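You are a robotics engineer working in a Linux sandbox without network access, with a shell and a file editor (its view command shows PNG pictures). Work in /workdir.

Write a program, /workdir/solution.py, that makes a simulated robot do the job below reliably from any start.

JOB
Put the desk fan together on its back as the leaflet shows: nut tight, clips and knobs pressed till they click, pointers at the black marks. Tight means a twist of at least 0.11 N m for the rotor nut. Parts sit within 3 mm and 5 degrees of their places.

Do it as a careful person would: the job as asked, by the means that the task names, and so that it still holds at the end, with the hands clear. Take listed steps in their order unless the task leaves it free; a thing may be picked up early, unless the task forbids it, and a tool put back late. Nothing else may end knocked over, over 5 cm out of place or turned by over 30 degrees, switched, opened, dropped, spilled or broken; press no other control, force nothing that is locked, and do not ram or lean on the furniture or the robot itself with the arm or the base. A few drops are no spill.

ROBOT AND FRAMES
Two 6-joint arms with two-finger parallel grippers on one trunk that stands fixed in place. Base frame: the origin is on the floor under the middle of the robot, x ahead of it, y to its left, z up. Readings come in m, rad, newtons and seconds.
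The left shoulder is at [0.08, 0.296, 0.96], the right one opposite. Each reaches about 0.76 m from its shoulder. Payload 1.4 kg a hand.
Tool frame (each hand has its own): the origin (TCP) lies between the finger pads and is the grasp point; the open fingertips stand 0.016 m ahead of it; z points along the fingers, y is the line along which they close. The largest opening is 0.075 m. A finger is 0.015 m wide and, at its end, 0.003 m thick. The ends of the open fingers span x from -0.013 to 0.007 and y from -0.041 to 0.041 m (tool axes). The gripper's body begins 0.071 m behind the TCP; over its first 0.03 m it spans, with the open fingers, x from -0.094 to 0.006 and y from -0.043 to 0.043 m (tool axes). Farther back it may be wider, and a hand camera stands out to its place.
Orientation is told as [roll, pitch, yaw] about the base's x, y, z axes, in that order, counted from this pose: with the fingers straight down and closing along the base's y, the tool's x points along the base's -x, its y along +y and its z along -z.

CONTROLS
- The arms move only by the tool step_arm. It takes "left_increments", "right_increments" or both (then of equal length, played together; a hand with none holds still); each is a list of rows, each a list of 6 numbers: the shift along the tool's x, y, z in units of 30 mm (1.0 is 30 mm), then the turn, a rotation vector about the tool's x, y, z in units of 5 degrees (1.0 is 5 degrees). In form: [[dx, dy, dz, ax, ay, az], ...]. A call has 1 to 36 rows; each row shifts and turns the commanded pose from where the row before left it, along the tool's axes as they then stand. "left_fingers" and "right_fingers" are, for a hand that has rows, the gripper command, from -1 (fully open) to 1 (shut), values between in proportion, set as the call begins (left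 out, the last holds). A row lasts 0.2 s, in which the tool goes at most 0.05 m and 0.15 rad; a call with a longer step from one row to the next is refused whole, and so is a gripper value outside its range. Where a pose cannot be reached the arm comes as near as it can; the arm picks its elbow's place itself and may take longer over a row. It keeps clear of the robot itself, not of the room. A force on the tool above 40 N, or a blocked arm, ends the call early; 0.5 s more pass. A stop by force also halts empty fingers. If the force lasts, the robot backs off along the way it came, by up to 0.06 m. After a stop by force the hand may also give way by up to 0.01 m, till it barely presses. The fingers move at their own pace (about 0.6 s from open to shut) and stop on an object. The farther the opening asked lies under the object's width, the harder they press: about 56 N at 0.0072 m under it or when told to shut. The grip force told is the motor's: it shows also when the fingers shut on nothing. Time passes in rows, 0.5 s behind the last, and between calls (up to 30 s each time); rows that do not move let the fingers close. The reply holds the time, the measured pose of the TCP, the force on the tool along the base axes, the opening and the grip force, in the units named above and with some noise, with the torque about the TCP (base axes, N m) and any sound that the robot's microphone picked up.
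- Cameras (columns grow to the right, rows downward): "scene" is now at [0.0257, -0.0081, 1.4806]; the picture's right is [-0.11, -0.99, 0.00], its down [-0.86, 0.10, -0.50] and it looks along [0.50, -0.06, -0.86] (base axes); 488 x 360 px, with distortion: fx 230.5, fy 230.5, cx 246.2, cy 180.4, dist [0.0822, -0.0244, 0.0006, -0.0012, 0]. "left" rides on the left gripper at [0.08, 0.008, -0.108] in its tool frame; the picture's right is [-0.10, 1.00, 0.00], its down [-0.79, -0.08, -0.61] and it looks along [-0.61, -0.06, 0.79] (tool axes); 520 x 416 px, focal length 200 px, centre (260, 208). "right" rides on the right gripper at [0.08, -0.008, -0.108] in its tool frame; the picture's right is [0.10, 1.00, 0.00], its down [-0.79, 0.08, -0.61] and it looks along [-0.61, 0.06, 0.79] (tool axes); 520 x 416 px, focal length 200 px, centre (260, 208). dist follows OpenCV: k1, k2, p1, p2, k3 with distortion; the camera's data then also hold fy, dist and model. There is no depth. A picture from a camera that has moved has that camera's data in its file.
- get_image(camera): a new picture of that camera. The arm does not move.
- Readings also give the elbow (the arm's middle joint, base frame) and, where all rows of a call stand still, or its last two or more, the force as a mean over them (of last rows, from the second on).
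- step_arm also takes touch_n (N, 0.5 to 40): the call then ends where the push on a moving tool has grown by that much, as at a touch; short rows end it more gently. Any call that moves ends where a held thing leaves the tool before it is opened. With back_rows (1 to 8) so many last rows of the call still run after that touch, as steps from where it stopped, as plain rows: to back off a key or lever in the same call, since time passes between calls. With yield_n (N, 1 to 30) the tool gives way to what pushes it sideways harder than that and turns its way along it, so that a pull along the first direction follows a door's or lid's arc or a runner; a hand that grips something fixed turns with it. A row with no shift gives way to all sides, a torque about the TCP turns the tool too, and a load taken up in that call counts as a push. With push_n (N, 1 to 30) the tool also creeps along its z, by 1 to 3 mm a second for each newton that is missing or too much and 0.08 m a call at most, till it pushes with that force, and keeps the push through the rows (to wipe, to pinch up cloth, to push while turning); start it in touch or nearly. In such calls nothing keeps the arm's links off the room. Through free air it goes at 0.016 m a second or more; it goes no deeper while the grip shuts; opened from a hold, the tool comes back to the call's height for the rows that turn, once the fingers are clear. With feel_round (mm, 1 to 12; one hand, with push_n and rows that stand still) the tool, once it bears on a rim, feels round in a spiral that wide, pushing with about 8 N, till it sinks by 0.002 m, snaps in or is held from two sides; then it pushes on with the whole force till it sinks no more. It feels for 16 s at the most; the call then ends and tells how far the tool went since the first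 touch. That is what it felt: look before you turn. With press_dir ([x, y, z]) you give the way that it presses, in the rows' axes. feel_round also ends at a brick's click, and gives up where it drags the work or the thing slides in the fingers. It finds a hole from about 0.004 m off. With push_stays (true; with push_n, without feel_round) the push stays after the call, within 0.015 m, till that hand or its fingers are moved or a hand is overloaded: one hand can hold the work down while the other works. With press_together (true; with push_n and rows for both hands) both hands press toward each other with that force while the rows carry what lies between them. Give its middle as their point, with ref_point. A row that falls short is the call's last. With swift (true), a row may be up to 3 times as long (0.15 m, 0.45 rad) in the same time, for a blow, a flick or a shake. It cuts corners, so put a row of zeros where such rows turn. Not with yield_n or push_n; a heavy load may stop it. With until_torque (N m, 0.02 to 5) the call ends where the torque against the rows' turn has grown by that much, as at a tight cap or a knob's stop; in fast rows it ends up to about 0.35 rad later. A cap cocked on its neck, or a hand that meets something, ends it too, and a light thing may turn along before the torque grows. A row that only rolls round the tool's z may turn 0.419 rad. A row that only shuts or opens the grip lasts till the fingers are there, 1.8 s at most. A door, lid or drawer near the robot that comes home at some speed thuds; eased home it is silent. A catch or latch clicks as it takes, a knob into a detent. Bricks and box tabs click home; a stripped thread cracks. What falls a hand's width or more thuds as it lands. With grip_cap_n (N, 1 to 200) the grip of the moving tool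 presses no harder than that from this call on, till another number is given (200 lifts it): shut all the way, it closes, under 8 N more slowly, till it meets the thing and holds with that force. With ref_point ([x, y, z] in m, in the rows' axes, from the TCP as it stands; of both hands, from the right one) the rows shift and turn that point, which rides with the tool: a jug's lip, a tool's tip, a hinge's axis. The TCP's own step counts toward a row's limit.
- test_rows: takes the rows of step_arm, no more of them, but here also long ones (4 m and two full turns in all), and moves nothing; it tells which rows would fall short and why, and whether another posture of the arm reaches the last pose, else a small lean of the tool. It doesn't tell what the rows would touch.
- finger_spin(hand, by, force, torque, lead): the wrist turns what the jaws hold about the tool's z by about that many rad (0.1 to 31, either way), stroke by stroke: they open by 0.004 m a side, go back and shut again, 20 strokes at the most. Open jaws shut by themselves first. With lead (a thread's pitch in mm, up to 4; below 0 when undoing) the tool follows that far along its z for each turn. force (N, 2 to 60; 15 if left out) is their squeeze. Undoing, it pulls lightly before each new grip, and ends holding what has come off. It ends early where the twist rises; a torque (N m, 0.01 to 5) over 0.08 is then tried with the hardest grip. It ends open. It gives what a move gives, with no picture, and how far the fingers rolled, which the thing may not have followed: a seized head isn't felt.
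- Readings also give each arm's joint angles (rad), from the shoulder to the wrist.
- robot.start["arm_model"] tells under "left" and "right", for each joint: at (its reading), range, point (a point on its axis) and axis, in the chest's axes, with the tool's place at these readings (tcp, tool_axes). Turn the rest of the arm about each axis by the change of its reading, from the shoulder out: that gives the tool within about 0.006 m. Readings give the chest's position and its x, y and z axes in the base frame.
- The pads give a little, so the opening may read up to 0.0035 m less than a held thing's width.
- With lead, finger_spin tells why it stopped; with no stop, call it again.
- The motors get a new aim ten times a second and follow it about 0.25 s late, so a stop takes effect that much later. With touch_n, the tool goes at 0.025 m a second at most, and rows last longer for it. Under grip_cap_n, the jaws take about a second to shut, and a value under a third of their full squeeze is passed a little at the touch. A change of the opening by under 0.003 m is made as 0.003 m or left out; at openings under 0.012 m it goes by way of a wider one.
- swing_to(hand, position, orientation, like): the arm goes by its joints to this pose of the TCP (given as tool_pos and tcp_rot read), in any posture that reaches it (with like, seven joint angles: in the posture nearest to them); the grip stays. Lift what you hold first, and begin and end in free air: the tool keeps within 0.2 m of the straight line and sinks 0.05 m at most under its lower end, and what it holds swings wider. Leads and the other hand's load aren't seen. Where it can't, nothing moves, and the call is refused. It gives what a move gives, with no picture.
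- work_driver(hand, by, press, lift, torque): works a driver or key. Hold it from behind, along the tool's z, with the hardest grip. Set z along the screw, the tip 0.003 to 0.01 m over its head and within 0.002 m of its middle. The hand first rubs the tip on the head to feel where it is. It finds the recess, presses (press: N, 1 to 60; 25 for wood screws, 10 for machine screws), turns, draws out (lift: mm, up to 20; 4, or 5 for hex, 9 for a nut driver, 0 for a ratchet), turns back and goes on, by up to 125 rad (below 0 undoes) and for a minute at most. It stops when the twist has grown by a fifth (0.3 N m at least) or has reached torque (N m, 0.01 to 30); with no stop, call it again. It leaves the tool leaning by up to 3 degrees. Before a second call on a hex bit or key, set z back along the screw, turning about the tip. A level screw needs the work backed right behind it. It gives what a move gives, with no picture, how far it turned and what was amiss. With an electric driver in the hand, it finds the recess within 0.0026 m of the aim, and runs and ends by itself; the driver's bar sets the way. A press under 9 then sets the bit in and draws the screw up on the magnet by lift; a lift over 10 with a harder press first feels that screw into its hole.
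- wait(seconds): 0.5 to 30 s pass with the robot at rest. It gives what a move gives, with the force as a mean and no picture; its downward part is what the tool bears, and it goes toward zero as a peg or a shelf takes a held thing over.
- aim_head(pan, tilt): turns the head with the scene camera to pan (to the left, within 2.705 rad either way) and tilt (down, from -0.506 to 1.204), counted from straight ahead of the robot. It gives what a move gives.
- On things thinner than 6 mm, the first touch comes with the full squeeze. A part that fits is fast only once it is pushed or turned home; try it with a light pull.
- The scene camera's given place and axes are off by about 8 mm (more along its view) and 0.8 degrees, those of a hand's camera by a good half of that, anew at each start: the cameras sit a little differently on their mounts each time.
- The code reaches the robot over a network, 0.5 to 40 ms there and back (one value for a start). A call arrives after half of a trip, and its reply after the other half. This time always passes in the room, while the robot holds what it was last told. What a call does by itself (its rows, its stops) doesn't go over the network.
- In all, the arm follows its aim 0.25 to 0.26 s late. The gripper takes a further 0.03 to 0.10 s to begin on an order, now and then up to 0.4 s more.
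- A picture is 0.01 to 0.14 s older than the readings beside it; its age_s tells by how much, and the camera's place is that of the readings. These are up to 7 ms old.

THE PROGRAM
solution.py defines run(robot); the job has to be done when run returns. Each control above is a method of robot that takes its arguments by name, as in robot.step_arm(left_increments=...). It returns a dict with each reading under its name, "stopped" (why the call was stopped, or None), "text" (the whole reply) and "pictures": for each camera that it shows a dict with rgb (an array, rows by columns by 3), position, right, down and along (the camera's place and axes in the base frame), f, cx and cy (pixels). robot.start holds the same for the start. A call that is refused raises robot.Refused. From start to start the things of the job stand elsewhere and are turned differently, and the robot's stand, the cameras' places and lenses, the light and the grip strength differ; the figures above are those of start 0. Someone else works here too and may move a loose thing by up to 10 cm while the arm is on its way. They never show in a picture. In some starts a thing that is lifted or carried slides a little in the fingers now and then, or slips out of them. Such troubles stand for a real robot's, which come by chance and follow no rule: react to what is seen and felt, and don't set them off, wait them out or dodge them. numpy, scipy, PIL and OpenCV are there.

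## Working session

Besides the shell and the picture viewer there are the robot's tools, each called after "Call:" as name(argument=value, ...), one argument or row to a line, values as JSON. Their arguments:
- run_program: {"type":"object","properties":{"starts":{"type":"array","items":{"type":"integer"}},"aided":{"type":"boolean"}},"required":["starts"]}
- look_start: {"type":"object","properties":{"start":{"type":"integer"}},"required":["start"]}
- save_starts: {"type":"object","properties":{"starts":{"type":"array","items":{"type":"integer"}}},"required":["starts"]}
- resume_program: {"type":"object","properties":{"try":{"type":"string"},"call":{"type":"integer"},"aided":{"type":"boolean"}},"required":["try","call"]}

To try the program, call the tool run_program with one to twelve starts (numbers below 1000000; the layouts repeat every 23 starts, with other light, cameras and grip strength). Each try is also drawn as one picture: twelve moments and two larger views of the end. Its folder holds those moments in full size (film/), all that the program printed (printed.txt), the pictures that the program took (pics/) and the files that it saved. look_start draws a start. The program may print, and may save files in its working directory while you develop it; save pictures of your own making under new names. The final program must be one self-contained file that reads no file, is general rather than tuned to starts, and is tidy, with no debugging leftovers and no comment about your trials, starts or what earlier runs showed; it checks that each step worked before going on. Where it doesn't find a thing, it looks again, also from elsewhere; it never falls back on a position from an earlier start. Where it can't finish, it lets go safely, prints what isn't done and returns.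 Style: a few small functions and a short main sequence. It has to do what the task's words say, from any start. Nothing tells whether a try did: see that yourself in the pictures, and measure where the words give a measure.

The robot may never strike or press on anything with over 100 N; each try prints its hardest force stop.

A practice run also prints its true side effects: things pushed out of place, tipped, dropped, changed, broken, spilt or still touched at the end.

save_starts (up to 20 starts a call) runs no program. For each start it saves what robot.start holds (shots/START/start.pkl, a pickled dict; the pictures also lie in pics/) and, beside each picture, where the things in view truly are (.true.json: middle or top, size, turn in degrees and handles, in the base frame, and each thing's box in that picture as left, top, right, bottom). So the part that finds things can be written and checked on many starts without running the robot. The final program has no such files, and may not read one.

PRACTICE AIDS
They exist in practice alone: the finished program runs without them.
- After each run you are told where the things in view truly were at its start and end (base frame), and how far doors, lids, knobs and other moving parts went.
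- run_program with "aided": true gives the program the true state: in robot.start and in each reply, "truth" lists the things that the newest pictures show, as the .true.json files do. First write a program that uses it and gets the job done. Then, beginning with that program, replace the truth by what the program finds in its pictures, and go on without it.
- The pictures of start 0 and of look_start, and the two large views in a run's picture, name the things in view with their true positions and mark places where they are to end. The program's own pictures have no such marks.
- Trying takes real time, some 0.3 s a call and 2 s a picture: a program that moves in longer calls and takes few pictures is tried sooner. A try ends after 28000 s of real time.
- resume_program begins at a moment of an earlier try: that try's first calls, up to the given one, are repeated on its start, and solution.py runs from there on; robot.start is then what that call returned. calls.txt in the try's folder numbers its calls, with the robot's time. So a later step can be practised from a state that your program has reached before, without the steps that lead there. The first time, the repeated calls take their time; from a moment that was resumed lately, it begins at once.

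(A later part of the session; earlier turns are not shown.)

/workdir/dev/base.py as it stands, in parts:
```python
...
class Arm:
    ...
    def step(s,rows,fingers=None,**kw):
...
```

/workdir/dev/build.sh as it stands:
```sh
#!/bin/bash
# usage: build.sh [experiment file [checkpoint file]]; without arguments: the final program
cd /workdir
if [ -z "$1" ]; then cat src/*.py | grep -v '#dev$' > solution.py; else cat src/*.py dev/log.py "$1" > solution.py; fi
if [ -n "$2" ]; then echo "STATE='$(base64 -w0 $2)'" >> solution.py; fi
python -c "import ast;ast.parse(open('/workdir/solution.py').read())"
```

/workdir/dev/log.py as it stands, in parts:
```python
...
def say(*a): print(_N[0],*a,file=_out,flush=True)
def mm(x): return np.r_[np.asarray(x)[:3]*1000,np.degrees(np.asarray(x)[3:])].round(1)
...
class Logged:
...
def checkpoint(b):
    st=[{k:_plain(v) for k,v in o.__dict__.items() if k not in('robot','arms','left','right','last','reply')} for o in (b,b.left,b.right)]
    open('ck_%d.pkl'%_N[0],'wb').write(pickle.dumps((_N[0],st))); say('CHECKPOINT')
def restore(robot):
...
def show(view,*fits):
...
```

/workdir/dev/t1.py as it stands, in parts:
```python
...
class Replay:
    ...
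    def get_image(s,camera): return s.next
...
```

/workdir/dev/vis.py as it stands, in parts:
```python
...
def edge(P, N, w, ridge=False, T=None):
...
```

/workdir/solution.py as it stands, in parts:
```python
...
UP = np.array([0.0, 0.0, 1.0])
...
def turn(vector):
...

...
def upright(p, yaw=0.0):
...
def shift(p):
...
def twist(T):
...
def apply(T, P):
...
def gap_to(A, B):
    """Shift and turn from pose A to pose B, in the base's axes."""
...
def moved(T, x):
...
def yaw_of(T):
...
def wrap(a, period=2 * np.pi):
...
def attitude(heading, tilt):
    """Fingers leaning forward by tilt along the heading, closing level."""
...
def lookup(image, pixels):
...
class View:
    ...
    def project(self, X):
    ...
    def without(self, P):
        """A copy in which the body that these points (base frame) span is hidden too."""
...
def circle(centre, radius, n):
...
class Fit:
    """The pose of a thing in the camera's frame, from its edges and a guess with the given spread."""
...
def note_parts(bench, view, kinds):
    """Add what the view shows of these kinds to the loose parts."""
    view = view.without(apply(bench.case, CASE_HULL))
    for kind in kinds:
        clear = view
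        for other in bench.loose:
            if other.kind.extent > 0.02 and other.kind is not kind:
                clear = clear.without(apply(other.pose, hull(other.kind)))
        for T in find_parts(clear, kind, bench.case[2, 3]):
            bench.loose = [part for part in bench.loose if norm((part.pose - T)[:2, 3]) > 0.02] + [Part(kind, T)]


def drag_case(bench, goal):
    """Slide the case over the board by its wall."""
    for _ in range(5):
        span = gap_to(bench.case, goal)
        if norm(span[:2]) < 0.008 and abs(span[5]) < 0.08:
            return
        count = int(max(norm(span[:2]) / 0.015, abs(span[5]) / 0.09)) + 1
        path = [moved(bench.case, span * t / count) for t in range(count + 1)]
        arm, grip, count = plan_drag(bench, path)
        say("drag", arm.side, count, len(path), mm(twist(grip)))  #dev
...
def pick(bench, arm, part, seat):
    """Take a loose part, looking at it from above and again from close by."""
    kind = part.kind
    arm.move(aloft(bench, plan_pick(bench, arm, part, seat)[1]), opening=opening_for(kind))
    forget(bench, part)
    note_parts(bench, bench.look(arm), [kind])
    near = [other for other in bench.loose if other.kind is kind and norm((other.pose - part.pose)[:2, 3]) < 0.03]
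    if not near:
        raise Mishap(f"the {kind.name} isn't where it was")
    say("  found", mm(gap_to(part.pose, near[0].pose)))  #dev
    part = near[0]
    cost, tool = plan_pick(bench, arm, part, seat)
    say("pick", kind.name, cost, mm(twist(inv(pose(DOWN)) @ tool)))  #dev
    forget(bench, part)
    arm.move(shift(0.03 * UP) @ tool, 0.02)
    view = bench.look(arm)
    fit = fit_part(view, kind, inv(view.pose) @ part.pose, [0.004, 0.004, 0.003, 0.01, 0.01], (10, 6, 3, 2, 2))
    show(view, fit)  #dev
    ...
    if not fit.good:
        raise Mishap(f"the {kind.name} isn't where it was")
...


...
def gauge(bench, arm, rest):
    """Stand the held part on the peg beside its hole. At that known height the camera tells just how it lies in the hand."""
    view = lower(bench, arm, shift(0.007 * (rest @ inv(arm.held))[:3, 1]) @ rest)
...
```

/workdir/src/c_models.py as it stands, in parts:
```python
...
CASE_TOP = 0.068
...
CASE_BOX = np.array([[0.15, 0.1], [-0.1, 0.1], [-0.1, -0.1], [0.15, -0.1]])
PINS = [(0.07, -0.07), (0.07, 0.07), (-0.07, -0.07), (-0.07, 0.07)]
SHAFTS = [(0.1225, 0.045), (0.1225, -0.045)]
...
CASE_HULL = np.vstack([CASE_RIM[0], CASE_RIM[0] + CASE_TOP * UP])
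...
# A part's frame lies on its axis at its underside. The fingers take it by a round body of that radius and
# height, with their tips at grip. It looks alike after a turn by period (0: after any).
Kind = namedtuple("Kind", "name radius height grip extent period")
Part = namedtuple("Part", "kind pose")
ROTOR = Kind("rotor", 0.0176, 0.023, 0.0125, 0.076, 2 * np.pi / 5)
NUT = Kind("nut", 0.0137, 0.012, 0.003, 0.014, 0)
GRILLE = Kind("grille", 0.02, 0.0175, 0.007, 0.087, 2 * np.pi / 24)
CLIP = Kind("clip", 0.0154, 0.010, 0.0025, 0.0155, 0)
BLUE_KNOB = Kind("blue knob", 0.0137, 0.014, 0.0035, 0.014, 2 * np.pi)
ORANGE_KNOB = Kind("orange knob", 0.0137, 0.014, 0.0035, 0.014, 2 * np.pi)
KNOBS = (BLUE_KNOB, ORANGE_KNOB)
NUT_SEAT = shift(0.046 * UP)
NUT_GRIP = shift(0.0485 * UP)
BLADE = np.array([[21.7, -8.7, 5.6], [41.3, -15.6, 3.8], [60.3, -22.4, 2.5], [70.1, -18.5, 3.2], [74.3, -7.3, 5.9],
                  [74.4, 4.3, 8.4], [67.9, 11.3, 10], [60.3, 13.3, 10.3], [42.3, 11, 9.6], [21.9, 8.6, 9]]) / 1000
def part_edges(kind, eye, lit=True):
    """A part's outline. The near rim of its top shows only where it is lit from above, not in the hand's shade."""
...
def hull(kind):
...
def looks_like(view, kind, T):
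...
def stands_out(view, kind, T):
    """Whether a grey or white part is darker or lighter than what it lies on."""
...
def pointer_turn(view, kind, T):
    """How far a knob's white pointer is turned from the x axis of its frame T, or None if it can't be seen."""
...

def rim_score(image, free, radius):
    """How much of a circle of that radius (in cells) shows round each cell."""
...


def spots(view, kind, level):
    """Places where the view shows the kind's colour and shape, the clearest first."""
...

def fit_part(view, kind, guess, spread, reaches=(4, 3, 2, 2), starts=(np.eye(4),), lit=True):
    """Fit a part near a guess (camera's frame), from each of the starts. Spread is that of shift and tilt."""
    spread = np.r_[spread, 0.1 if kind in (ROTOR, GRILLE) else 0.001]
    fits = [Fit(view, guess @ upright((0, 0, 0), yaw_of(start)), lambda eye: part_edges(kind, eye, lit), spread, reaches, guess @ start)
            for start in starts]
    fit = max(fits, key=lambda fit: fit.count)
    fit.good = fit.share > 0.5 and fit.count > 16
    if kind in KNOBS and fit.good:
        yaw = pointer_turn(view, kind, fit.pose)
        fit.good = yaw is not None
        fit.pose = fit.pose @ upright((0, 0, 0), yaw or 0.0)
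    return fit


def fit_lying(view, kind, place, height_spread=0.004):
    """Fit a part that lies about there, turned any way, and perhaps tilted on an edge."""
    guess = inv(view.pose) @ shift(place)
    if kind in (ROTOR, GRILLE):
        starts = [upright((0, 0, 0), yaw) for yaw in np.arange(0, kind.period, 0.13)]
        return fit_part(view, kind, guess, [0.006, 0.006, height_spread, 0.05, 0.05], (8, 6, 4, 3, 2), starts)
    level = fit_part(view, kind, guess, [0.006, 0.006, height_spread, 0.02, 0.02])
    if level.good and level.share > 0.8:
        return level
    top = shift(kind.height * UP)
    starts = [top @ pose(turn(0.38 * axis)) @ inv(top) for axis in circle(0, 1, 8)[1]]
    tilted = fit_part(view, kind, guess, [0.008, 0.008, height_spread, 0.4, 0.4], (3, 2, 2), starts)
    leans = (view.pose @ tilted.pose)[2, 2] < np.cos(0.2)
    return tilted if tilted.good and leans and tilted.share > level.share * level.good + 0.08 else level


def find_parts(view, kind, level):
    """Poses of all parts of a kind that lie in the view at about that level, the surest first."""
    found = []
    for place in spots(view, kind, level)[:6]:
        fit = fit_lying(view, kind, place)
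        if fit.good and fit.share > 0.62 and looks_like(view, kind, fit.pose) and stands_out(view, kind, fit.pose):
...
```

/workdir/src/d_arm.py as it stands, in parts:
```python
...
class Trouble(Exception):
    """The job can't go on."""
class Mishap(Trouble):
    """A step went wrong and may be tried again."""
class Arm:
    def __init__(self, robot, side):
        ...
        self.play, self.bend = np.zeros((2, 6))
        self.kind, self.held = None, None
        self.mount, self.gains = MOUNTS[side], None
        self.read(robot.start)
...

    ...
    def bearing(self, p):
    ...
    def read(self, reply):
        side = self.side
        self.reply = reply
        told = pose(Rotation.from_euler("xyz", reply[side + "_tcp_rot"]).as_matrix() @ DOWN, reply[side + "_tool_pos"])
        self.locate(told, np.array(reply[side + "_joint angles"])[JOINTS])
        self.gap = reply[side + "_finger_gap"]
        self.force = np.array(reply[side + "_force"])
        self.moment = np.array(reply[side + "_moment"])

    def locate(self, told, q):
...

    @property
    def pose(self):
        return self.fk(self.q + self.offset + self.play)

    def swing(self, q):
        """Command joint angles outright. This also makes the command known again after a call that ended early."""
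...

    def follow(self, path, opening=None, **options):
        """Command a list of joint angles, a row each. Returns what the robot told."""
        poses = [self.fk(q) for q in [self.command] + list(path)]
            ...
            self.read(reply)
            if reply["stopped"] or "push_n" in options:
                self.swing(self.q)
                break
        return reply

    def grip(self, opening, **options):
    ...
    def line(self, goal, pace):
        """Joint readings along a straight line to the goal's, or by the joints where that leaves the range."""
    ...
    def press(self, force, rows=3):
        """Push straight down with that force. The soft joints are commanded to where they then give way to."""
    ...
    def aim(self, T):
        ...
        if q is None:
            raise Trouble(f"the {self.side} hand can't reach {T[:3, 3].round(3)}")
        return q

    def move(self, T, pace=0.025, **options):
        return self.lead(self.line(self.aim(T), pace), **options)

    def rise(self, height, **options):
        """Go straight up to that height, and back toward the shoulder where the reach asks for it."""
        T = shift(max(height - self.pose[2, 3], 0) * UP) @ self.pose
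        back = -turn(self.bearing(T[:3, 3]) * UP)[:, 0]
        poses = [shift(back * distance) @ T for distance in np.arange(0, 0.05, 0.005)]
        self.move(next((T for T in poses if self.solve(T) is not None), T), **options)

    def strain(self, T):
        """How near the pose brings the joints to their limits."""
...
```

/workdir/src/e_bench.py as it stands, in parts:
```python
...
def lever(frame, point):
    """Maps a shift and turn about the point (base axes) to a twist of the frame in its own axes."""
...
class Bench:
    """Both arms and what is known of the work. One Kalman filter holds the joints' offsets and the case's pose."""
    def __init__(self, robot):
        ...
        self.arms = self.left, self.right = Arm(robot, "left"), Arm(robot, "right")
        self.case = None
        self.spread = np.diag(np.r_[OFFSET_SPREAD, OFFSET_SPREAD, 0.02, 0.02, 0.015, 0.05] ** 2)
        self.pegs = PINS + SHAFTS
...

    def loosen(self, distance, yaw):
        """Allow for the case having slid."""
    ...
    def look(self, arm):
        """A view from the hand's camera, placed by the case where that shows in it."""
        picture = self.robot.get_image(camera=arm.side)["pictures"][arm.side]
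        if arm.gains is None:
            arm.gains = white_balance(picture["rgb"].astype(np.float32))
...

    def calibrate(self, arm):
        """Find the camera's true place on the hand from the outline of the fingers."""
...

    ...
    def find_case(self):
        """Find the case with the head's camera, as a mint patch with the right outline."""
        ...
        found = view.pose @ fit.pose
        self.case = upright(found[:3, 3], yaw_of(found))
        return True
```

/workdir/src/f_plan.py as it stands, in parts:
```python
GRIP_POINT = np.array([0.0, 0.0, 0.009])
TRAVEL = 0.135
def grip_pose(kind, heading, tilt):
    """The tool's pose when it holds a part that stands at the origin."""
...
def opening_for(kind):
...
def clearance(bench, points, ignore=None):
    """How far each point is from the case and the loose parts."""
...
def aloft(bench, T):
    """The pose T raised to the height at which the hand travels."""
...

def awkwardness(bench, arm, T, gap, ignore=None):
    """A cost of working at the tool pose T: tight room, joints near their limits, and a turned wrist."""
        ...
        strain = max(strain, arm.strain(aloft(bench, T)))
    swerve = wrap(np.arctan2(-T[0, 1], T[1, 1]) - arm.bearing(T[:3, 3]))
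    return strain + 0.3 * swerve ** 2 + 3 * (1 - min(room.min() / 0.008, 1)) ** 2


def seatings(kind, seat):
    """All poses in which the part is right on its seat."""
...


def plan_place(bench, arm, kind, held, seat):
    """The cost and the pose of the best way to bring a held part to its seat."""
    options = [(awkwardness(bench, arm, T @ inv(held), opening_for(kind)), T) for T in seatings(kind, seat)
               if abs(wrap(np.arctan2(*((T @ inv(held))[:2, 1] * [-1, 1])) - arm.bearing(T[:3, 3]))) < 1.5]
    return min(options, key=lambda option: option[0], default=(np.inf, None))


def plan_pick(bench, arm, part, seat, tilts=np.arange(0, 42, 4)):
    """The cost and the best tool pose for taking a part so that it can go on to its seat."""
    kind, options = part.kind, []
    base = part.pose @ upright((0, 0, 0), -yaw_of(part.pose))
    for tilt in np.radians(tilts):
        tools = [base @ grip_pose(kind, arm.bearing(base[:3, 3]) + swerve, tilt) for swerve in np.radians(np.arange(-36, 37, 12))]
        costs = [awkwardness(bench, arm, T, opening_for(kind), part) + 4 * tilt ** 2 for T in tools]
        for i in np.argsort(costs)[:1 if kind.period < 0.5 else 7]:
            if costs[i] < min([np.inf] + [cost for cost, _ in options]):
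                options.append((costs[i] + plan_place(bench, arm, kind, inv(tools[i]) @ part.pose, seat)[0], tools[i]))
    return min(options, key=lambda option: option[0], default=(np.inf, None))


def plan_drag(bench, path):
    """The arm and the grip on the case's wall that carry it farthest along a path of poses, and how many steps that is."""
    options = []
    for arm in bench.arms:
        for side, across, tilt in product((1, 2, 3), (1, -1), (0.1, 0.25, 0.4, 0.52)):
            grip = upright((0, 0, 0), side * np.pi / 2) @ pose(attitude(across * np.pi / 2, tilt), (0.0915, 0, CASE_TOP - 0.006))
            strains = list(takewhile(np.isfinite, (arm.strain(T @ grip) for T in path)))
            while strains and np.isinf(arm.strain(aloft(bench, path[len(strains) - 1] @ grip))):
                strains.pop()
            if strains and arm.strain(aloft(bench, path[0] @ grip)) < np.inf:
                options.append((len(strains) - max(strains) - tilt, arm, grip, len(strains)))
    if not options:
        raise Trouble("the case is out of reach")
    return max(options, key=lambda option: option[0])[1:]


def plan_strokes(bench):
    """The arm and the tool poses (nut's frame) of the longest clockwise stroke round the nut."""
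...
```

View /workdir/v/a.png

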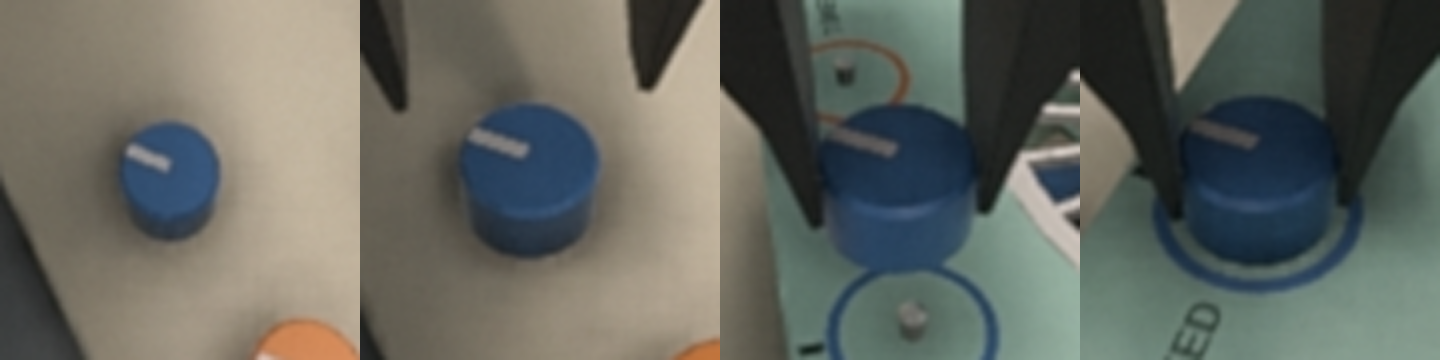

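```bash
cd /workdir && cp -r src src_old && python - <<'EOF'
def sub(f,a,b,n=1):
    s=open(f).read(); assert s.count(a)>=1,(f,a); open(f,'w').write(s.replace(a,b) if n==0 else s.replace(a,b,n))
def cut(f,a,b,new):
    s=open(f).read(); i=s.index(a); j=s.index(b,i) if b else len(s); open(f,'w').write(s[:i]+new+s[j:])
f='src/c_models.py'
sub(f,'0.0035, 0.014, 2 * np.pi)','0.0035, 0.014, 0)',0)
sub(f,'It looks alike after a turn by period (0: after any).','It fits alike after a turn by period (0: after any).')
sub(f,'''NUT_SEAT = shift(0.046 * UP)
NUT_GRIP = shift(0.0485 * UP)
''','''KINDS = (ROTOR, GRILLE, NUT, CLIP) + KNOBS
ROTOR_SEAT = upright(0.022 * UP, -np.pi / 2)
NUT_SEAT = shift(0.046 * UP)
GRILLE_SEAT = shift(0.062 * UP)
THREAD_TOP = 0.055
PEG_TOP = 0.0755
''')
sub(f,'''def rim_score(''','''def pointer_line(view, kind, T):
    """The direction of the pointer's own middle line, which lies near the x axis of T."""
    along, across = np.mgrid[0.002:0.0106:0.0005, -0.004:0.0041:0.0002]
    white = lookup(view.image, view.project(apply(T, np.dstack([along, across, 0 * along + kind.height + 0.002])))).min(2)
    weight = (white - np.percentile(white, [30, 90]) @ [0.65, 0.35]).clip(1e-6)
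    return np.polyfit(along[:, 0], (weight * across).sum(1) / weight.sum(1), 1, w=weight.sum(1))[0]


def rim_score(''')
cut(f,'def fit_part(',None,'''def fit_part(view, kind, guess, spread, reaches=(4, 3, 2, 2), starts=(np.eye(4),), lit=True):
    """Fit a part near a guess (camera's frame), from each of the starts."""
    fits = [Fit(view, guess @ upright((0, 0, 0), yaw_of(start)), lambda eye: part_edges(kind, eye, lit), spread, reaches, guess @ start)
            for start in starts]
    fit = max(fits, key=lambda fit: fit.count)
    fit.good = fit.share > 0.5 and fit.count > (16 if lit else 10)
    if kind in KNOBS and fit.good and lit:
        yaw = pointer_turn(view, kind, fit.pose)
        fit.good = yaw is not None
        fit.pose = fit.pose @ upright((0, 0, 0), yaw or 0.0)
    return fit


def fit_lying(view, kind, place, reaches=(4, 3, 2, 2)):
    """Fit a part that lies about there, turned any way, and perhaps tilted on an edge."""
    guess = inv(view.pose) @ shift(place)
    if kind.period:
        starts = [upright((0, 0, 0), yaw) for yaw in np.arange(0, kind.period, 0.13)]
        return fit_part(view, kind, guess, [0.006, 0.006, 0.004, 0.05, 0.05, 0.1], (8, 6, 4, 3, 2), starts)
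    level = fit_part(view, kind, guess, [0.006, 0.006, 0.004, 0.01, 0.01, 0.001], reaches)
    if level.good and level.share > 0.8:
        return level
    top = shift(kind.height * UP)
    starts = [inv(guess) @ level.pose @ upright((0, 0, 0), -yaw_of(inv(guess) @ level.pose)) @ top @ pose(turn(0.38 * axis)) @ inv(top) for axis in circle(0, 1, 8)[1]]
    tilted = fit_part(view, kind, guess, [0.008, 0.008, 0.004, 0.4, 0.4, 0.001], (4, 3, 2, 2), starts)
    leans = (view.pose @ tilted.pose)[2, 2] < np.cos(0.2)
    return tilted if tilted.good and leans and tilted.share > level.share * level.good + 0.08 else level


def find_parts(view, kind, places):
    """The parts of a kind that lie at these places, the surest first."""
    fits = [fit_lying(view, kind, place) for place in places[:6]]
    return [Part(kind, view.pose @ fit.pose) for fit in sorted(fits, key=lambda fit: -fit.share)
            if fit.good and fit.share > 0.62 and looks_like(view, kind, fit.pose) and stands_out(view, kind, fit.pose)]
''')

f='src/d_arm.py'
sub(f,'''        self.kind, self.held = None, None
''','''        self.kind, self.held, self.heard = None, None, ""
''')
sub(f,'''        self.reply = reply
''','')
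sub(f,'''        self.force = np.array(reply[side + "_force"])
        self.moment = np.array(reply[side + "_moment"])
''','''        self.heard += reply.get("heard") or ""
        self.force = np.array(reply[side + "_force"])  #dev
        self.moment = np.array(reply[side + "_moment"])  #dev
''')
sub(f,'''    def swing(self, q):''','''    @property
    def holds(self):
        return self.kind is not None and -0.0045 < self.gap - 2 * self.kind.radius < 0.003

    def swing(self, q):''')
sub(f,'''a row each. Returns what the robot told."""''','''a row each. Returns why the robot stopped early, if it did."""''')
sub(f,'''            if reply["stopped"] or "push_n" in options:
                self.swing(self.q)
                break
        return reply
''','''            if reply["stopped"]:
                self.swing(self.q)
                break
        if self.kind and not self.holds:
            name, self.kind = self.kind.name, None
            raise Mishap(f"the {name} isn't in the fingers")
        return reply["stopped"]
''')
sub(f,'raise Trouble(f"the {self.side} hand can','raise Mishap(f"the {self.side} hand can')
sub(f,'''        return self.lead(self.line(self.aim(T), pace), **options)
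''','''        if self.lead(self.line(self.aim(T), pace), **options):
            raise Mishap(f"the {self.side} hand met something on its way")
''')
sub(f,'''        T = shift(max(height - self.pose[2, 3], 0) * UP) @ self.pose
''','''        if self.pose[2, 3] > height - 0.01:
            return
        T = shift((height - self.pose[2, 3]) * UP) @ self.pose
''')
sub(f,'''    def rise(self, height, **options):''','''    def rise(self, height):''')
sub(f,'''is not None), T), **options)''','''is not None), T))''')

f='src/e_bench.py'
sub(f,'''        self.case = None
''','''        self.case = self.home = None
''')
sub(f,'''        picture = self.robot.get_image(camera=arm.side)["pictures"][arm.side]
        if arm.gains''','''        reply = self.robot.get_image(camera=arm.side)
        picture = reply["pictures"][arm.side]
        arm.heard += reply.get("heard") or ""
        if arm.gains''')
sub(f,'''    def calibrate(self''','''    def watch(self, arm):
        """A view in which the case has to show."""
        for _ in range(2):
            view = self.look(arm)
            if view.sighted:
                return view
            self.loosen(0.01, 0.1)
        raise Mishap("the case isn't where it was")

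    def calibrate(self''')
sub(f,'''        self.case = upright(found[:3, 3], yaw_of(found))
''','''        self.case = upright(np.r_[found[:2, 3], (found if self.case is None else self.case)[2, 3]], yaw_of(found))
        self.loosen(0.01, 0.03)
''')

f='src/f_plan.py'
cut(f,'def seatings(','def plan_drag(','''def plan_place(bench, arm, kind, held, seat):
    """The cost and the pose of the best way to bring a held part to its seat."""
    options = []
    for yaw in np.arange(0, 6.28, kind.period or np.pi / 12):
        T = seat @ upright((0, 0, 0), yaw)
        if abs(swerve_of(arm, T @ inv(held))) < 1.5:
            options.append((awkwardness(bench, arm, T @ inv(held), opening_for(kind)) + 0.4 * abs(wrap(yaw)) * (kind in KNOBS), T))
    return cheapest(options)


def plan_pick(bench, arm, part, seat=None):
    """The cost and the best tool pose for taking a part so that it can go on to its seat."""
    kind, options = part.kind, []
    lean = norm(part.pose[:2, 2])
    base = part.pose @ upright(0.006 * lean * UP, -yaw_of(part.pose))
    for tilt in np.radians(np.arange(0, 42, 4)):
        tools = [base @ grip_pose(kind, arm.bearing(base[:3, 3]) + swerve, tilt) for swerve in np.radians(np.arange(-48, 49, 12))]
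        costs = [awkwardness(bench, arm, T, opening_for(kind), part) + 4 * tilt ** 2 for T in tools]
        for i in np.argsort(costs)[:7 if kind is ROTOR or kind in KNOBS else 1]:
            if costs[i] < cheapest(options)[0]:
                onward = 0 if seat is None else plan_place(bench, arm, kind, inv(tools[i]) @ part.pose, seat)[0]
                options.append((costs[i] + onward, tools[i]))
    return cheapest(options)


def plan_put_aside(bench, arm):
    """A free and flat place on the board for the held part."""
    kind, options = arm.kind, []
    for x, y in product(np.arange(-0.11 + kind.extent, 0.08, 0.03), np.arange(-0.3 + kind.extent, 0.3 - kind.extent, 0.03)):
        place = shift([x, y, 0] + np.r_[bench.home[:2, 3], bench.case[2, 3]])
        if norm((place - bench.case)[:2, 3]) > 0.12 and clearance(bench, apply(place, hull(kind) * [1, 1, 0])).min() > 0.015:
            T = place @ upright((0, 0, 0), arm.bearing(place[:3, 3]) - arm.bearing(arm.pose[:3, 3]) - swerve_of(arm, arm.pose) + yaw_of(arm.pose @ arm.held))
            options.append((awkwardness(bench, arm, T @ inv(arm.held), opening_for(kind)) + 3 * x, T))
    return cheapest(options)


''')
sub(f,'''def awkwardness(''','''def cheapest(options):
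    return min(options, key=lambda option: option[0], default=(np.inf, None))


def swerve_of(arm, T):
    """How far the tool's heading is from the line along which the arm reaches out."""
    return wrap(np.arctan2(-T[0, 1], T[1, 1]) - arm.bearing(T[:3, 3]))


def awkwardness(''')
sub(f,'''    swerve = wrap(np.arctan2(-T[0, 1], T[1, 1]) - arm.bearing(T[:3, 3]))
    return strain + 0.3 * swerve ** 2''','''    return strain + 0.3 * swerve_of(arm, T) ** 2''')
sub(f,'options.append((len(strains) - max(strains) - tilt, arm','options.append((max(strains) + tilt - len(strains), arm')
sub(f,'''        raise Trouble("the case is out of reach")
    return max(options, key=lambda option: option[0])[1:]''','''        raise Trouble("the case is out of reach")
    return cheapest(options)[1:]''')
cut(f,'def plan_strokes(',None,'''def plan_turning(bench, kind, place, enough):
    """The arm, its tilt and the headings (clockwise) through which it can best turn a part that sits at the place."""
    options = []
    for arm, tilt in product(bench.arms, np.radians([3, 10, 17, 24, 31, 38])):
        def easy(heading):
            T = shift(place) @ grip_pose(kind, heading, tilt)
            return max(arm.strain(T), arm.strain(shift(0.03 * UP) @ T)) < 0.8
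        before, after = (list(takewhile(easy, arm.bearing(place) + way * np.arange(0.06, enough / 2, 0.12))) for way in (1, -1))
        if before and after:
            options.append((8 * tilt - len(before + after), arm, tilt, before[::-1] + after))
    if not options:
        raise Trouble(f"the {kind.name} is out of reach")
    return cheapest(options)[1:]
''')
EOF
cat > src/g_hands.py <<'EOF'


# Tool poses for the left arm, mirrored for the right: x, y, height above the board, heading and tilt in degrees.
PARKED = (0.33, 0.36, 0.25, 0, 10)
LOOKOUTS = [(0.44, 0.28, 0.24, 0, 15), (0.48, 0.12, 0.23, -35, 15), (0.52, 0.27, 0.16, 0, 20), (0.5, 0.4, 0.17, 10, 15),
            (0.58, 0.2, 0.16, -10, 28), (0.42, 0.3, 0.15, 0, 3), (0.42, 0.15, 0.15, -25, 3)]


def over(bench, arm, x, y, z, heading, tilt):
    side = 1 if arm is bench.left else -1
    level = 0.75 if bench.case is None else bench.case[2, 3]
    return pose(attitude(side * np.radians(heading), np.radians(tilt)), (x, side * y, level + z))


def lift(bench, arm):
    arm.rise(bench.case[2, 3] + TRAVEL)


def park(bench, arm):
    if norm(gap_to(arm.pose, over(bench, arm, *PARKED))[:3]) > 0.04:
        lift(bench, arm)
        arm.move(over(bench, arm, *PARKED), 0.035)


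def go_above(bench, arm, T, **options):
    """Travel to above the tool pose T, with the other arm out of the way."""
    park(bench, bench.right if arm is bench.left else bench.left)
    lift(bench, arm)
    arm.move(T if T[2, 3] > bench.case[2, 3] + TRAVEL else aloft(bench, T), 0.03, **options)


def distance(a, b):
    return norm((a.pose - b.pose)[:2, 3])


def note(bench, part):
    bench.loose = [other for other in bench.loose if distance(other, part) > 0.02] + [part]


def note_parts(bench, view, kinds):
    """Add what the view shows of these kinds to the loose parts."""
    view = view.without(apply(bench.case, CASE_HULL))
    for kind in kinds:
        clear = view
        for other in bench.loose:
            if other.kind.period and other.kind is not kind:
                clear = clear.without(apply(other.pose, hull(other.kind)))
        for part in find_parts(clear, kind, spots(clear, kind, bench.case[2, 3]))[::-1]:
            note(bench, part)


def lying(bench, kind):
    return [part for part in bench.loose if part.kind is kind]


def search(bench, kind):
    """Look from one place after another till a part of that kind shows."""
    arms = sorted(bench.arms, key=lambda arm: -arm.pose[0, 3])
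    for arm in arms:
        for lookout in [None] + LOOKOUTS:
            if lookout:
                go_above(bench, arm, over(bench, arm, *lookout))
            note_parts(bench, bench.look(arm), [other for other in (ROTOR, GRILLE) if other is not kind and lying(bench, other)] + [kind])
            say("  search", arm.side, lookout, len(lying(bench, kind)))  #dev
            if lying(bench, kind):
                return
    raise Trouble(f"no {kind.name} is to be seen")


def drag_case(bench, goal):
    """Slide the case over the board by its wall."""
    for attempt in range(5):
        span = gap_to(bench.case, goal) * [1, 1, 0, 0, 0, 1]
        if norm(span[:2]) < (0.008 if attempt else 0.015) and abs(span[5]) < (0.1 if attempt else 0.25):
            return
        count = int(max(norm(span[:2]) / 0.015, abs(span[5]) / 0.09)) + 1
        path = [moved(bench.case, span * t / count) for t in range(count + 1)]
        arm, grip, count = plan_drag(bench, path)
        say("drag", arm.side, count, len(path), mm(twist(grip)))  #dev
        go_above(bench, arm, bench.case @ grip, opening=0.044)
        bench.watch(arm)
        arm.move(shift(0.04 * UP) @ bench.case @ grip)
        bench.watch(arm)
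        arm.move(bench.case @ grip, 0.012)
        arm.grip(0)
        if 0.012 < arm.gap < 0.024:
            goals = [arm.aim(T @ grip) for T in path[1:count]]
            arm.lead(np.vstack([np.linspace(a, b, 3)[1:] for a, b in zip([arm.q] + goals, goals)]))
            for _ in range(2):
                arm.follow([arm.command + np.clip(goals[-1] - arm.q, -0.04, 0.04)])
            arm.press(0)
            found = arm.pose @ inv(grip)
            bench.case = upright(np.r_[found[:2, 3], bench.case[2, 3]], yaw_of(found))
        bench.loosen(0.006, 0.06)
        arm.grip(0.044)
        lift(bench, arm)
        bench.watch(arm)
        say(" case", mm(gap_to(goal, bench.case)))  #dev


def pick(bench, arm, part, tool, seat):
    """Take a loose part, looking at it from above and again from close by."""
    kind = part.kind
    go_above(bench, arm, tool, opening=opening_for(kind))
    view = bench.look(arm)
    bench.loose = [other for other in bench.loose if other is not part]
    near = find_parts(view, kind, [place for place in spots(view, kind, part.pose[2, 3]) if norm(place - part.pose[:3, 3]) < 0.025])
    if not near:
        show(view)  #dev
        raise Mishap(f"the {kind.name} isn't where it was")
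    part = near[0]
    for _ in range(3):
        cost, tool = plan_pick(bench, arm, part, seat)
        say("pick", kind.name, arm.side, round(cost, 2), mm(twist(part.pose)), np.degrees([swerve_of(arm, tool), np.arccos(-tool[2, 2])]).round())  #dev
        if cost == np.inf:
            note(bench, part)
            raise Mishap(f"the {kind.name} has to be taken another way")
        arm.move(shift(0.03 * UP) @ tool, 0.02)
        view = bench.look(arm)
        fit = fit_lying(view, kind, part.pose[:3, 3], (10, 6, 3, 2, 2))
        show(view, fit)  #dev
        say("  refit", fit.good, fit.count, round(fit.share, 2), mm(gap_to(part.pose, view.pose @ fit.pose)))  #dev
        if not (fit.good and looks_like(view, kind, fit.pose)):
            raise Mishap(f"the {kind.name} isn't where it was")
        before, part = part, Part(kind, view.pose @ fit.pose)
        if distance(before, part) < 0.008 and norm((before.pose - part.pose)[:2, 2]) < 0.1:
            break
    arm.move(shift((part.pose - before.pose)[:3, 3]) @ tool, 0.008)
    arm.grip(0)
    arm.kind, arm.held, arm.heard = kind, inv(arm.pose) @ part.pose, ""
    say("  gap", arm.gap, arm.force, mm(gap_to(inv(tool) @ before.pose, arm.held))[:3])  #dev
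    arm.held[1, 3] = 0
    lift(bench, arm)


def take(bench, kind, seat):
    """Pick up the part of that kind that is best placed to go to the seat. Returns the arm that holds it."""
    if not lying(bench, kind):
        search(bench, kind)
    pairs = [(arm, part) for arm in bench.arms for part in lying(bench, kind) if norm(part.pose[:2, 3] - arm.points[0, :2]) < 0.7]
    for onward in (bench.case @ seat, None):
        cost, tool, arm, part = min(((*plan_pick(bench, *pair, onward), *pair) for pair in pairs), key=lambda plan: plan[0], default=[np.inf] * 4)
        if cost < np.inf:
            pick(bench, arm, part, tool, onward)
            return arm
    bench.loose = [part for part in bench.loose if part.kind is not kind]
    raise Mishap(f"the {kind.name} is out of reach")


def release(arm):
    """Let go without dragging on the part, and back off to where the camera sees it well."""
    kind, arm.kind = arm.kind, None
    arm.press(0)
    arm.grip(opening_for(kind))
    arm.move(shift(0.03 * UP) @ arm.pose, 0.012)


def check_hold(arm, view):
    """Measure how the part lies in the fingers. It may have slid or turned between the pads."""
    pads = lever(arm.held, GRIP_POINT)
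    spreads = np.array([[1, 0.3, 1, 5, 10, 5], [4, 0.3, 4, 5, 100, 10]]) / 1000
    near, far = (fit_part(view, arm.kind, inv(arm.mount) @ arm.held, pads * spread ** 2 @ pads.T, reaches, lit=False)
                 for spread, reaches in zip(spreads, [(4, 3, 2, 2), (14, 8, 4, 3, 2)]))
    fit = far if far.count > 1.25 * near.count + 2 else near
    show(view, fit)  #dev
    say("  hold", fit is far, fit.good, near.count, far.count, round(fit.share, 2), mm(gap_to(arm.held, arm.mount @ fit.pose)))  #dev
    if fit.good:
        arm.held = arm.mount @ fit.pose


def carry(bench, arm, T, pace=0.012):
    """Move the held part to the pose T in the case's frame."""
    arm.move(bench.case @ T @ inv(arm.held), pace)


def touch(bench, arm, T):
    """Set the held part down on the pose T with a light push. Returns the view and how far the part is off."""
    carry(bench, arm, shift(-0.003 * UP) @ T, 0.004)
    arm.press(6)
    view = bench.watch(arm)
    return view, gap_to(T, inv(bench.case) @ arm.pose @ arm.held)[:3]


def gauge(bench, arm, rest):
    """Stand the held part on the peg beside its hole. At that known height the camera tells just how it lies in the hand."""
    beside = shift(0.007 * (rest @ inv(arm.held))[:3, 1]) @ rest
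    carry(bench, arm, shift(0.012 * UP) @ beside)
    view, off = touch(bench, arm, beside)
    eye, part = inv(bench.case) @ view.pose, inv(bench.case) @ arm.pose @ arm.held
    ray = part[:3, 3] - eye[:3, 3]
    guess = shift(-ray * off[2] / ray[2]) @ part
    fit = fit_part(view, arm.kind, inv(eye) @ guess, [0.002, 0.002, 0.00005, 0.005, 0.005, 0.001], lit=False)
    show(view, fit, bench.last)  #dev
    say("  gauge", fit.good, fit.count, round(fit.share, 2), mm(off), mm(gap_to(part, eye @ fit.pose))[:3])  #dev
    if fit.good and abs(off[2]) < 0.006:
        arm.held = arm.mount @ fit.pose
    arm.move(shift(0.012 * UP) @ arm.pose, 0.012)


def engage(bench, arm, seat, entry, sink):
    """Bring the held part down over its seat till it has sunk in below the height of the entry. Returns the seat as it is turned."""
    cost, T = plan_place(bench, arm, arm.kind, arm.held, bench.case @ seat)
    if cost == np.inf:
        raise Mishap(f"the {arm.kind.name} has to be taken another way")
    seat = inv(bench.case) @ T
    rest = shift((entry - seat[2, 3]) * UP) @ seat
    go_above(bench, arm, T @ inv(arm.held))
    check_hold(arm, bench.watch(arm))
    carry(bench, arm, shift(0.025 * UP) @ rest, 0.02)
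    check_hold(arm, bench.watch(arm))
    lead = np.zeros(3)
    for attempt in range(9):
        if not arm.kind.period and attempt % 4 == (0 if arm.kind is NUT else 1):
            gauge(bench, arm, rest)
        probe = circle(0, 0.0015, 3)[0][attempt % 3] * (attempt > 2)
        carry(bench, arm, shift(lead + probe + 0.012 * UP) @ rest)
        bench.watch(arm)
        miss = touch(bench, arm, shift(lead + probe) @ rest)[1] + lead
        say("  peck", attempt, mm(miss), arm.force, rel(arm.kind, rest))  #dev
        if miss[2] < -sink:
            return seat
        lead[:2] -= 0.5 * miss[:2]
        arm.move(shift(0.012 * UP) @ arm.pose, 0.012)
    raise Mishap(f"the {arm.kind.name} doesn't go on")


def examine(bench, arm, kind, seat):
    """How a part that should be on its seat lies, in the case's frame; None if it isn't there."""
    view = bench.watch(arm)
    sideways = 0.003 if kind.period else 0.0004
    fit = fit_part(view, kind, inv(view.pose) @ bench.case @ seat, [sideways, sideways, 0.004, 10 * sideways, 10 * sideways, 0.1], (8, 5, 3, 2, 2))
    found = inv(bench.case) @ view.pose @ fit.pose
    show(view, fit, bench.last)  #dev
    say("  examine", fit.good, fit.count, round(fit.share, 2), mm(gap_to(seat, found)), rel(kind, seat))  #dev
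    if fit.good and kind in KNOBS:
        return found @ upright((0, 0, 0), pointer_line(view, kind, fit.pose))
    return found if fit.good else None


def stroke(arm, kind, tools, push, **options):
    """Come down on a mounted part, turn it along the tool poses while pushing on it, and let go. Returns whether it met a stop."""
    arm.move(tools[0], 0.006)
    arm.grip(0)
    arm.kind = kind
    arm.press(push)
    stopped = arm.lead([arm.aim(T) for T in tools[1:]], push, **options)
    release(arm)
    return bool(stopped)


def put_aside(bench, arm):
    """Stand the held part on the board."""
    lift(bench, arm)
    cost, T = plan_put_aside(bench, arm)
    if cost == np.inf:
        raise Trouble(f"there is no place for the {arm.kind.name}")
    go_above(bench, arm, T @ inv(arm.held))
    check_hold(arm, bench.look(arm))
    arm.move(shift(0.015 * UP) @ T @ inv(arm.held), 0.02)
    arm.move(shift(-0.003 * UP) @ T @ inv(arm.held), 0.004)
    arm.press(6)
    note(bench, Part(arm.kind, T))
    release(arm)
EOF
cat > src/h_steps.py <<'EOF'


def locate_case(bench):
    """Find the case with the head's camera, turning the head if need be."""
    for pan, tilt in ((0, 0.85), (0, 1.0), (0.3, 0.85), (-0.3, 0.85)):
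        bench.robot.aim_head(pan=pan, tilt=tilt)
        if bench.find_case():
            return
    raise Trouble("the case isn't to be seen")


def survey(bench):
    """Find the case and the parts, and learn where the cameras and the arms truly are."""
    for arm in bench.arms:
        arm.swing(arm.aim(over(bench, arm, *PARKED)))
    locate_case(bench)
    for arm in bench.arms[::-1]:
        calibrated, sightings = False, 0
        for lookout in LOOKOUTS:
            go_above(bench, arm, over(bench, arm, *lookout), opening=0.075)
            calibrated = calibrated or bench.calibrate(arm)
            view = bench.look(arm)
            note_parts(bench, view, KINDS)
            sightings += view.sighted
            say(" survey", arm.side, calibrated, view.sighted, bench.last.count, round(bench.last.share, 2), mm(twist(bench.case)))  #dev
            if calibrated and sightings >= 2 and lookout is not LOOKOUTS[1]:
                break
        else:
            raise Mishap(f"the {arm.side} camera doesn't show the case")
    bench.home = bench.case
    say(" loose", *["%s %s" % (part.kind.name, mm(twist(part.pose))[[0, 1, 2, 3, 4]].round().astype(int)) for part in bench.loose])  #dev


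def pull_case(bench):
    """Bring the case near enough for the wrist to turn freely over the fan's shaft."""
    drag_case(bench, upright(bench.home[:3, 3] + [-0.085, -0.005, 0]))


def turn_case(bench):
    """Turn the case so that its knob shafts are in the left arm's reach, with all pegs over the board."""
    drag_case(bench, upright(bench.home[:3, 3] + [-0.05, 0.01, 0], np.pi / 2))


def lay_in(bench, kind, seat, entry):
    """Put on a part that sits by its own weight."""
    arm = take(bench, kind, seat)
    seat = engage(bench, arm, seat, entry, 0.0045)
    if entry > seat[2, 3] + 0.01:
        say("  down", mm(touch(bench, arm, seat)[1]))  #dev
    release(arm)
    bench.loosen(0.002, 0.02)
    found = examine(bench, arm, kind, seat)
    if found is None:
        raise Mishap(f"the {kind.name} isn't on its seat")
    if norm((found - seat)[:3, 3]) > 0.003 or norm(found[:2, 2]) > 0.05:
        note(bench, Part(kind, bench.case @ found))
        raise Mishap(f"the {kind.name} doesn't sit flat")
    bench.fitted.append(Part(kind, seat))


def fit_rotor(bench):
    pull_case(bench)
    lay_in(bench, ROTOR, ROTOR_SEAT, THREAD_TOP)


def start_nut(bench):
    """Set the nut on the thread and give it its first turn."""
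    arm = take(bench, NUT, NUT_SEAT)
    engage(bench, arm, NUT_SEAT, THREAD_TOP, 0.0012)
    axis = shift((arm.pose @ arm.held)[:3, 3])
    tools = [axis @ upright((0, 0, 0), -yaw) @ inv(axis) @ arm.pose for yaw in np.arange(0.08, 1.3, 0.08)]
    arm.lead([arm.q] + list(takewhile(lambda q: q is not None, map(arm.solve, tools))), 6, until_torque=0.16)
    release(arm)
    bench.fitted.append(Part(NUT, NUT_SEAT))


def fit_nut(bench):
    """Screw the nut down stroke by stroke. Pushing on it keeps the case from turning along."""
    pull_case(bench)
    if bench.fitted[-1].kind is not NUT:
        start_nut(bench)
    middle = shift(0.0025 * UP) @ NUT_SEAT
    home = (bench.case @ middle)[:3, 3]
    arm, tilt, headings = plan_turning(bench, NUT, home, 3.2)
    grips = [grip_pose(NUT, heading, tilt) for heading in headings]
    say("turning", arm.side, len(grips), np.degrees(tilt))  #dev
    if norm(arm.pose[:3, 3] - home) > 0.05:
        go_above(bench, arm, shift(home) @ grips[len(grips) // 2], opening=opening_for(NUT))
    stops = 0
    for _ in range(int(60 / (headings[0] - headings[-1]))):
        for grip in (grips[len(grips) // 2], grips[0]):
            arm.move(shift(home + 0.025 * UP) @ grip)
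        bench.loosen(0.004, 0.08)
        found = examine(bench, arm, NUT, middle)
        if found is None:
            raise Mishap("the nut isn't to be seen on the thread")
        if stops >= 2 and found[2, 3] < NUT_SEAT[2, 3] + 0.002:
            return
        drift = (bench.case @ middle)[:3, 3] - home
        tools = [shift(home + drift * (1 - i / len(grips))) @ grip for i, grip in enumerate(grips)]
        stops = (stops + 1) * stroke(arm, NUT, tools, 15, until_torque=0.16)
    raise Mishap("the nut doesn't get tight")


def fit_grille(bench):
    turn_case(bench)
    lay_in(bench, GRILLE, GRILLE_SEAT, CASE_TOP)


def snap_on(bench, kind, peg):
    """Press a clip or a knob onto its peg till it clicks."""
    arm = take(bench, kind, shift((*peg, CASE_TOP)))
    seat = engage(bench, arm, shift((*peg, CASE_TOP)), PEG_TOP, 0.003)
    for force in (14, 19, 23, 27):
        if "snap" not in arm.heard:
            arm.press(force)
    say("  pressed", arm.heard, arm.force, mm(gap_to(seat, inv(bench.case) @ bench.watch(arm).pose @ inv(arm.mount) @ arm.held)))  #dev
    if "snap" not in arm.heard:
        raise Mishap(f"the {kind.name} doesn't click")
    bench.pegs.remove(peg)
    bench.fitted.append(Part(kind, seat))
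    release(arm)
    bench.loosen(0.002, 0.02)
    examine(bench, arm, kind, seat)  #dev


def fit_clip(bench, pin):
    if pin in bench.pegs:
        snap_on(bench, CLIP, pin)


def fit_knob(bench, kind, shaft):
    """Press a knob on, then turn it till its pointer is at the mark, along the case's x axis."""
    if shaft in bench.pegs:
        snap_on(bench, kind, shaft)
    seat = shift((*shaft, CASE_TOP))
    arm, tilt, headings = plan_turning(bench, kind, (bench.case @ seat)[:3, 3], 1.7)
    middle, span = np.mean(headings), headings[0] - headings[-1]
    for attempt in range(8):
        above = shift((bench.case @ seat)[:3, 3] + 0.03 * UP)
        if norm((arm.pose - above)[:2, 3]) > 0.03:
            go_above(bench, arm, above @ grip_pose(kind, middle, tilt), opening=opening_for(kind))
        arm.move(above @ grip_pose(kind, middle, tilt))
        found = examine(bench, arm, kind, seat)
        if found is None:
            raise Mishap(f"the {kind.name}'s pointer isn't to be seen")
        error = yaw_of(found)
        say("  pointer", np.degrees(error).round(1))  #dev
        if abs(error) < np.radians(2):
            return
        arc = np.linspace(0.5, -0.5, int(min(abs(error), span) / 0.1) + 3) * np.clip(error, -span, span)
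        arm.move(above @ grip_pose(kind, middle + arc[0], tilt))
        bench.watch(arm)
        stroke(arm, kind, [shift((bench.case @ seat)[:3, 3] + 0.001 * UP) @ grip_pose(kind, middle + yaw, tilt) for yaw in arc], 5, until_torque=0.2)
        bench.loosen(0.002, 0.02)
    raise Mishap(f"the {kind.name}'s pointer doesn't stay at the mark")


def recover(bench):
    """Empty the hands, lift them, and make sure of where the case is."""
    arm = max(bench.arms, key=lambda arm: arm.pose[0, 3])
    if arm.holds:
        put_aside(bench, arm)
    arm.kind = None
    arm.press(0)
    arm.grip(max(arm.gap, 0.044))
    lift(bench, arm)
    if not bench.look(arm).sighted:
        go_above(bench, arm, over(bench, arm, *LOOKOUTS[1]))
        if not bench.look(arm).sighted:
            park(bench, arm)
            locate_case(bench)


def persist(bench, step, *args):
    """Do a step, and try again after a mishap."""
    for attempt in range(7):
        try:
            if attempt:
                recover(bench)
            return step(bench, *args)
        except Mishap as mishap:
            print(f"Trying again: {mishap}.")
            say("MISHAP", mishap)  #dev
    raise Trouble("it failed too often")


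def withdraw(bench):
    """Set down what is still held, and take both hands clear."""
    for arm in bench.arms:
        try:
            if arm.holds:
                put_aside(bench, arm)
            park(bench, arm)
        except (Trouble, bench.robot.Refused) as trouble:
            print(f"The {arm.side} hand stays where it is: {trouble}.")


STEPS = [("survey", survey), ("rotor", fit_rotor), ("nut", fit_nut), ("grille", fit_grille),
         *((f"clip {i + 1}", fit_clip, pin) for i, pin in enumerate(PINS)),
         *((kind.name, fit_knob, kind, shaft) for kind, shaft in zip(KNOBS, SHAFTS))]


def run(robot):
    bench = Bench(robot)
    for i, (name, *step) in enumerate(STEPS):
        try:
            persist(bench, *step)
        except (Trouble, robot.Refused) as trouble:
            print(f"Stopped at the {name}: {trouble}. Not done: {', '.join(step[0] for step in STEPS[max(i, 1):])}.")
            break
    else:
        print("The fan is put together.")
    withdraw(bench)
EOF
python - <<'EOF'
s=open('/workdir/src/h_steps.py').read()
s=s.replace('''        say("  down", mm(touch(bench, arm, seat)[1]))  #dev
''','''        touch(bench, arm, seat)
''')
open('/workdir/src/h_steps.py','w').write(s)
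s=open('/workdir/src/c_models.py').read()
s=s.replace("PINS = [(0.07, -0.07), (0.07, 0.07), (-0.07, -0.07), (-0.07, 0.07)]","PINS = [(0.07, -0.07), (-0.07, -0.07), (0.07, 0.07), (-0.07, 0.07)]")
open('/workdir/src/c_models.py','w').write(s)
s=open('/workdir/dev/log.py').read()
s+='''
_NAMES={'rotor':'fan rotor','nut':'rotor nut','grille':'front grille','clip':'grille clip','blue knob':'speed knob','orange knob':'timer knob'}
_HALF={'rotor':0.012,'nut':0.007,'grille':0.010,'clip':0.006,'blue knob':0.008,'orange knob':0.008}
def rel(kind,T):
    c=[x for x in _T[0] or [] if 'case' in x['name']]
    if not c: return ''
    W=upright(np.r_[c[0]['centre'][:2],0.748],np.radians(c[0]['yaw']+90))@shift([-0.025,0,0])
    P=[((apply(inv(W),x['centre'])-T[:3,3]-_HALF[kind.name]*UP)*1000,x) for x in _T[0] if x['name']==_NAMES[kind.name]]
    if not P: return ''
    p,x=min(P,key=lambda a:norm(a[0]))
    return 'TRUE %s t%d y%d'%(p.round().astype(int),x['tilt'],wrap(x['yaw']-c[0]['yaw'],360))
'''
open('/workdir/dev/log.py','w').write(s)
EOF
cat > dev/full.py <<'EOF'
def run(robot):
    robot=Logged(robot); first=0
    if 'STATE' in globals():
        bench=restore(robot); first=bench.step
    else: bench=Bench(robot)
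    for i,(name,*step) in list(enumerate(STEPS))[first:]:
        bench.step=i; checkpoint(bench); say('=====',name)
        try: persist(bench,*step)
        except (Trouble,robot.Refused) as trouble:
            print('STOPPED at',name,trouble); say('GAVE UP',trouble); break
    else: print('done')
    withdraw(bench)
EOF
sed -i "s/; say('CHECKPOINT')//" dev/log.py
dev/build.sh dev/full.py && python -m pyflakes solution.py 2>/dev/null | head; grep -n "def mm" dev/log.py
```

```text
5:def mm(x): return np.r_[np.asarray(x)[:3]*1000,np.degrees(np.asarray(x)[3:])].round(1)
```

Call:
run_program(
  starts=[1],
  aided=true,
)

```text
start 1: the program ran to its end; ended at 209 s after 135 calls; force stops 0; side effects: none; picture: runs/028_start1/film.png
truly, at the start (base frame, m): fan rotor middle [0.649, 0.161, 0.76], turned -90.0 degrees; front grille middle [0.645, -0.27, 0.758], turned -90.0 degrees; rotor nut middle [0.535, 0.1, 0.755], turned 180.0 degrees; grille clip middle [0.51, -0.2, 0.754], turned 180.0 degrees; grille clip middle [0.495, -0.265, 0.754], turned 180.0 degrees; grille clip middle [0.51, -0.33, 0.754], turned 180.0 degrees; grille clip middle [0.49, 0.16, 0.754], turned 180.0 degrees; speed knob middle [0.535, 0.225, 0.756], turned -55.0 degrees; timer knob middle [0.483, 0.241, 0.756], turned -122.0 degrees; room door lever middle [0.338, -0.734, 1.021], turned to -0.0 degrees (shut 0.0, open 40.0); yellow t-shirt middle [0.593, 0.41, 0.792], its own corners (two of the hem, then the upper outer ends) [[0.704, 0.435, 0.795], [0.701, 0.36, 0.789], [0.621, 0.343, 0.791], [0.624, 0.473, 0.792]], the middle of its top edge [0.705, 0.412, 0.791], 27% lying open; desk fan case middle [0.595, -0.05, 0.786], turned -90.0 degrees
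truly, at the end (base frame, m): fan rotor middle [0.48, -0.056, 0.782], turned -88.0 degrees; front grille middle [0.645, -0.27, 0.758], turned -90.0 degrees; rotor nut middle [0.481, -0.053, 0.807], turned 103.0 degrees; grille clip middle [0.51, -0.2, 0.754], turned 180.0 degrees; grille clip middle [0.495, -0.265, 0.754], turned 180.0 degrees; grille clip middle [0.51, -0.33, 0.754], turned 180.0 degrees; grille clip middle [0.49, 0.16, 0.754], turned 180.0 degrees; speed knob middle [0.535, 0.225, 0.756], turned -55.0 degrees; timer knob middle [0.483, 0.241, 0.756], turned -122.0 degrees; yellow t-shirt middle [0.593, 0.41, 0.792], its own corners (two of the hem, then the upper outer ends) [[0.704, 0.435, 0.795], [0.701, 0.36, 0.789], [0.621, 0.343, 0.791], [0.624, 0.473, 0.792]], the middle of its top edge [0.705, 0.412, 0.791], 27% lying open; folded t-shirt middle [0.613, 0.402, 0.771], turned -89.0 degrees; folded t-shirt middle [0.611, 0.405, 0.75], turned -91.0 degrees; desk fan case middle [0.506, -0.052, 0.786], turned -89.0 degrees
truly, parts that move: room door lever turns from 0 (shut) to 40 (open) degrees: -0 at the start, -0 to -0 on the way, -0 at the end
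Trying again: the left hand can't reach [ 0.482 -0.048  0.851].
Trying again: the nut is out of reach.
Trying again: the nut is out of reach.
STOPPED at nut no nut is to be seen
```

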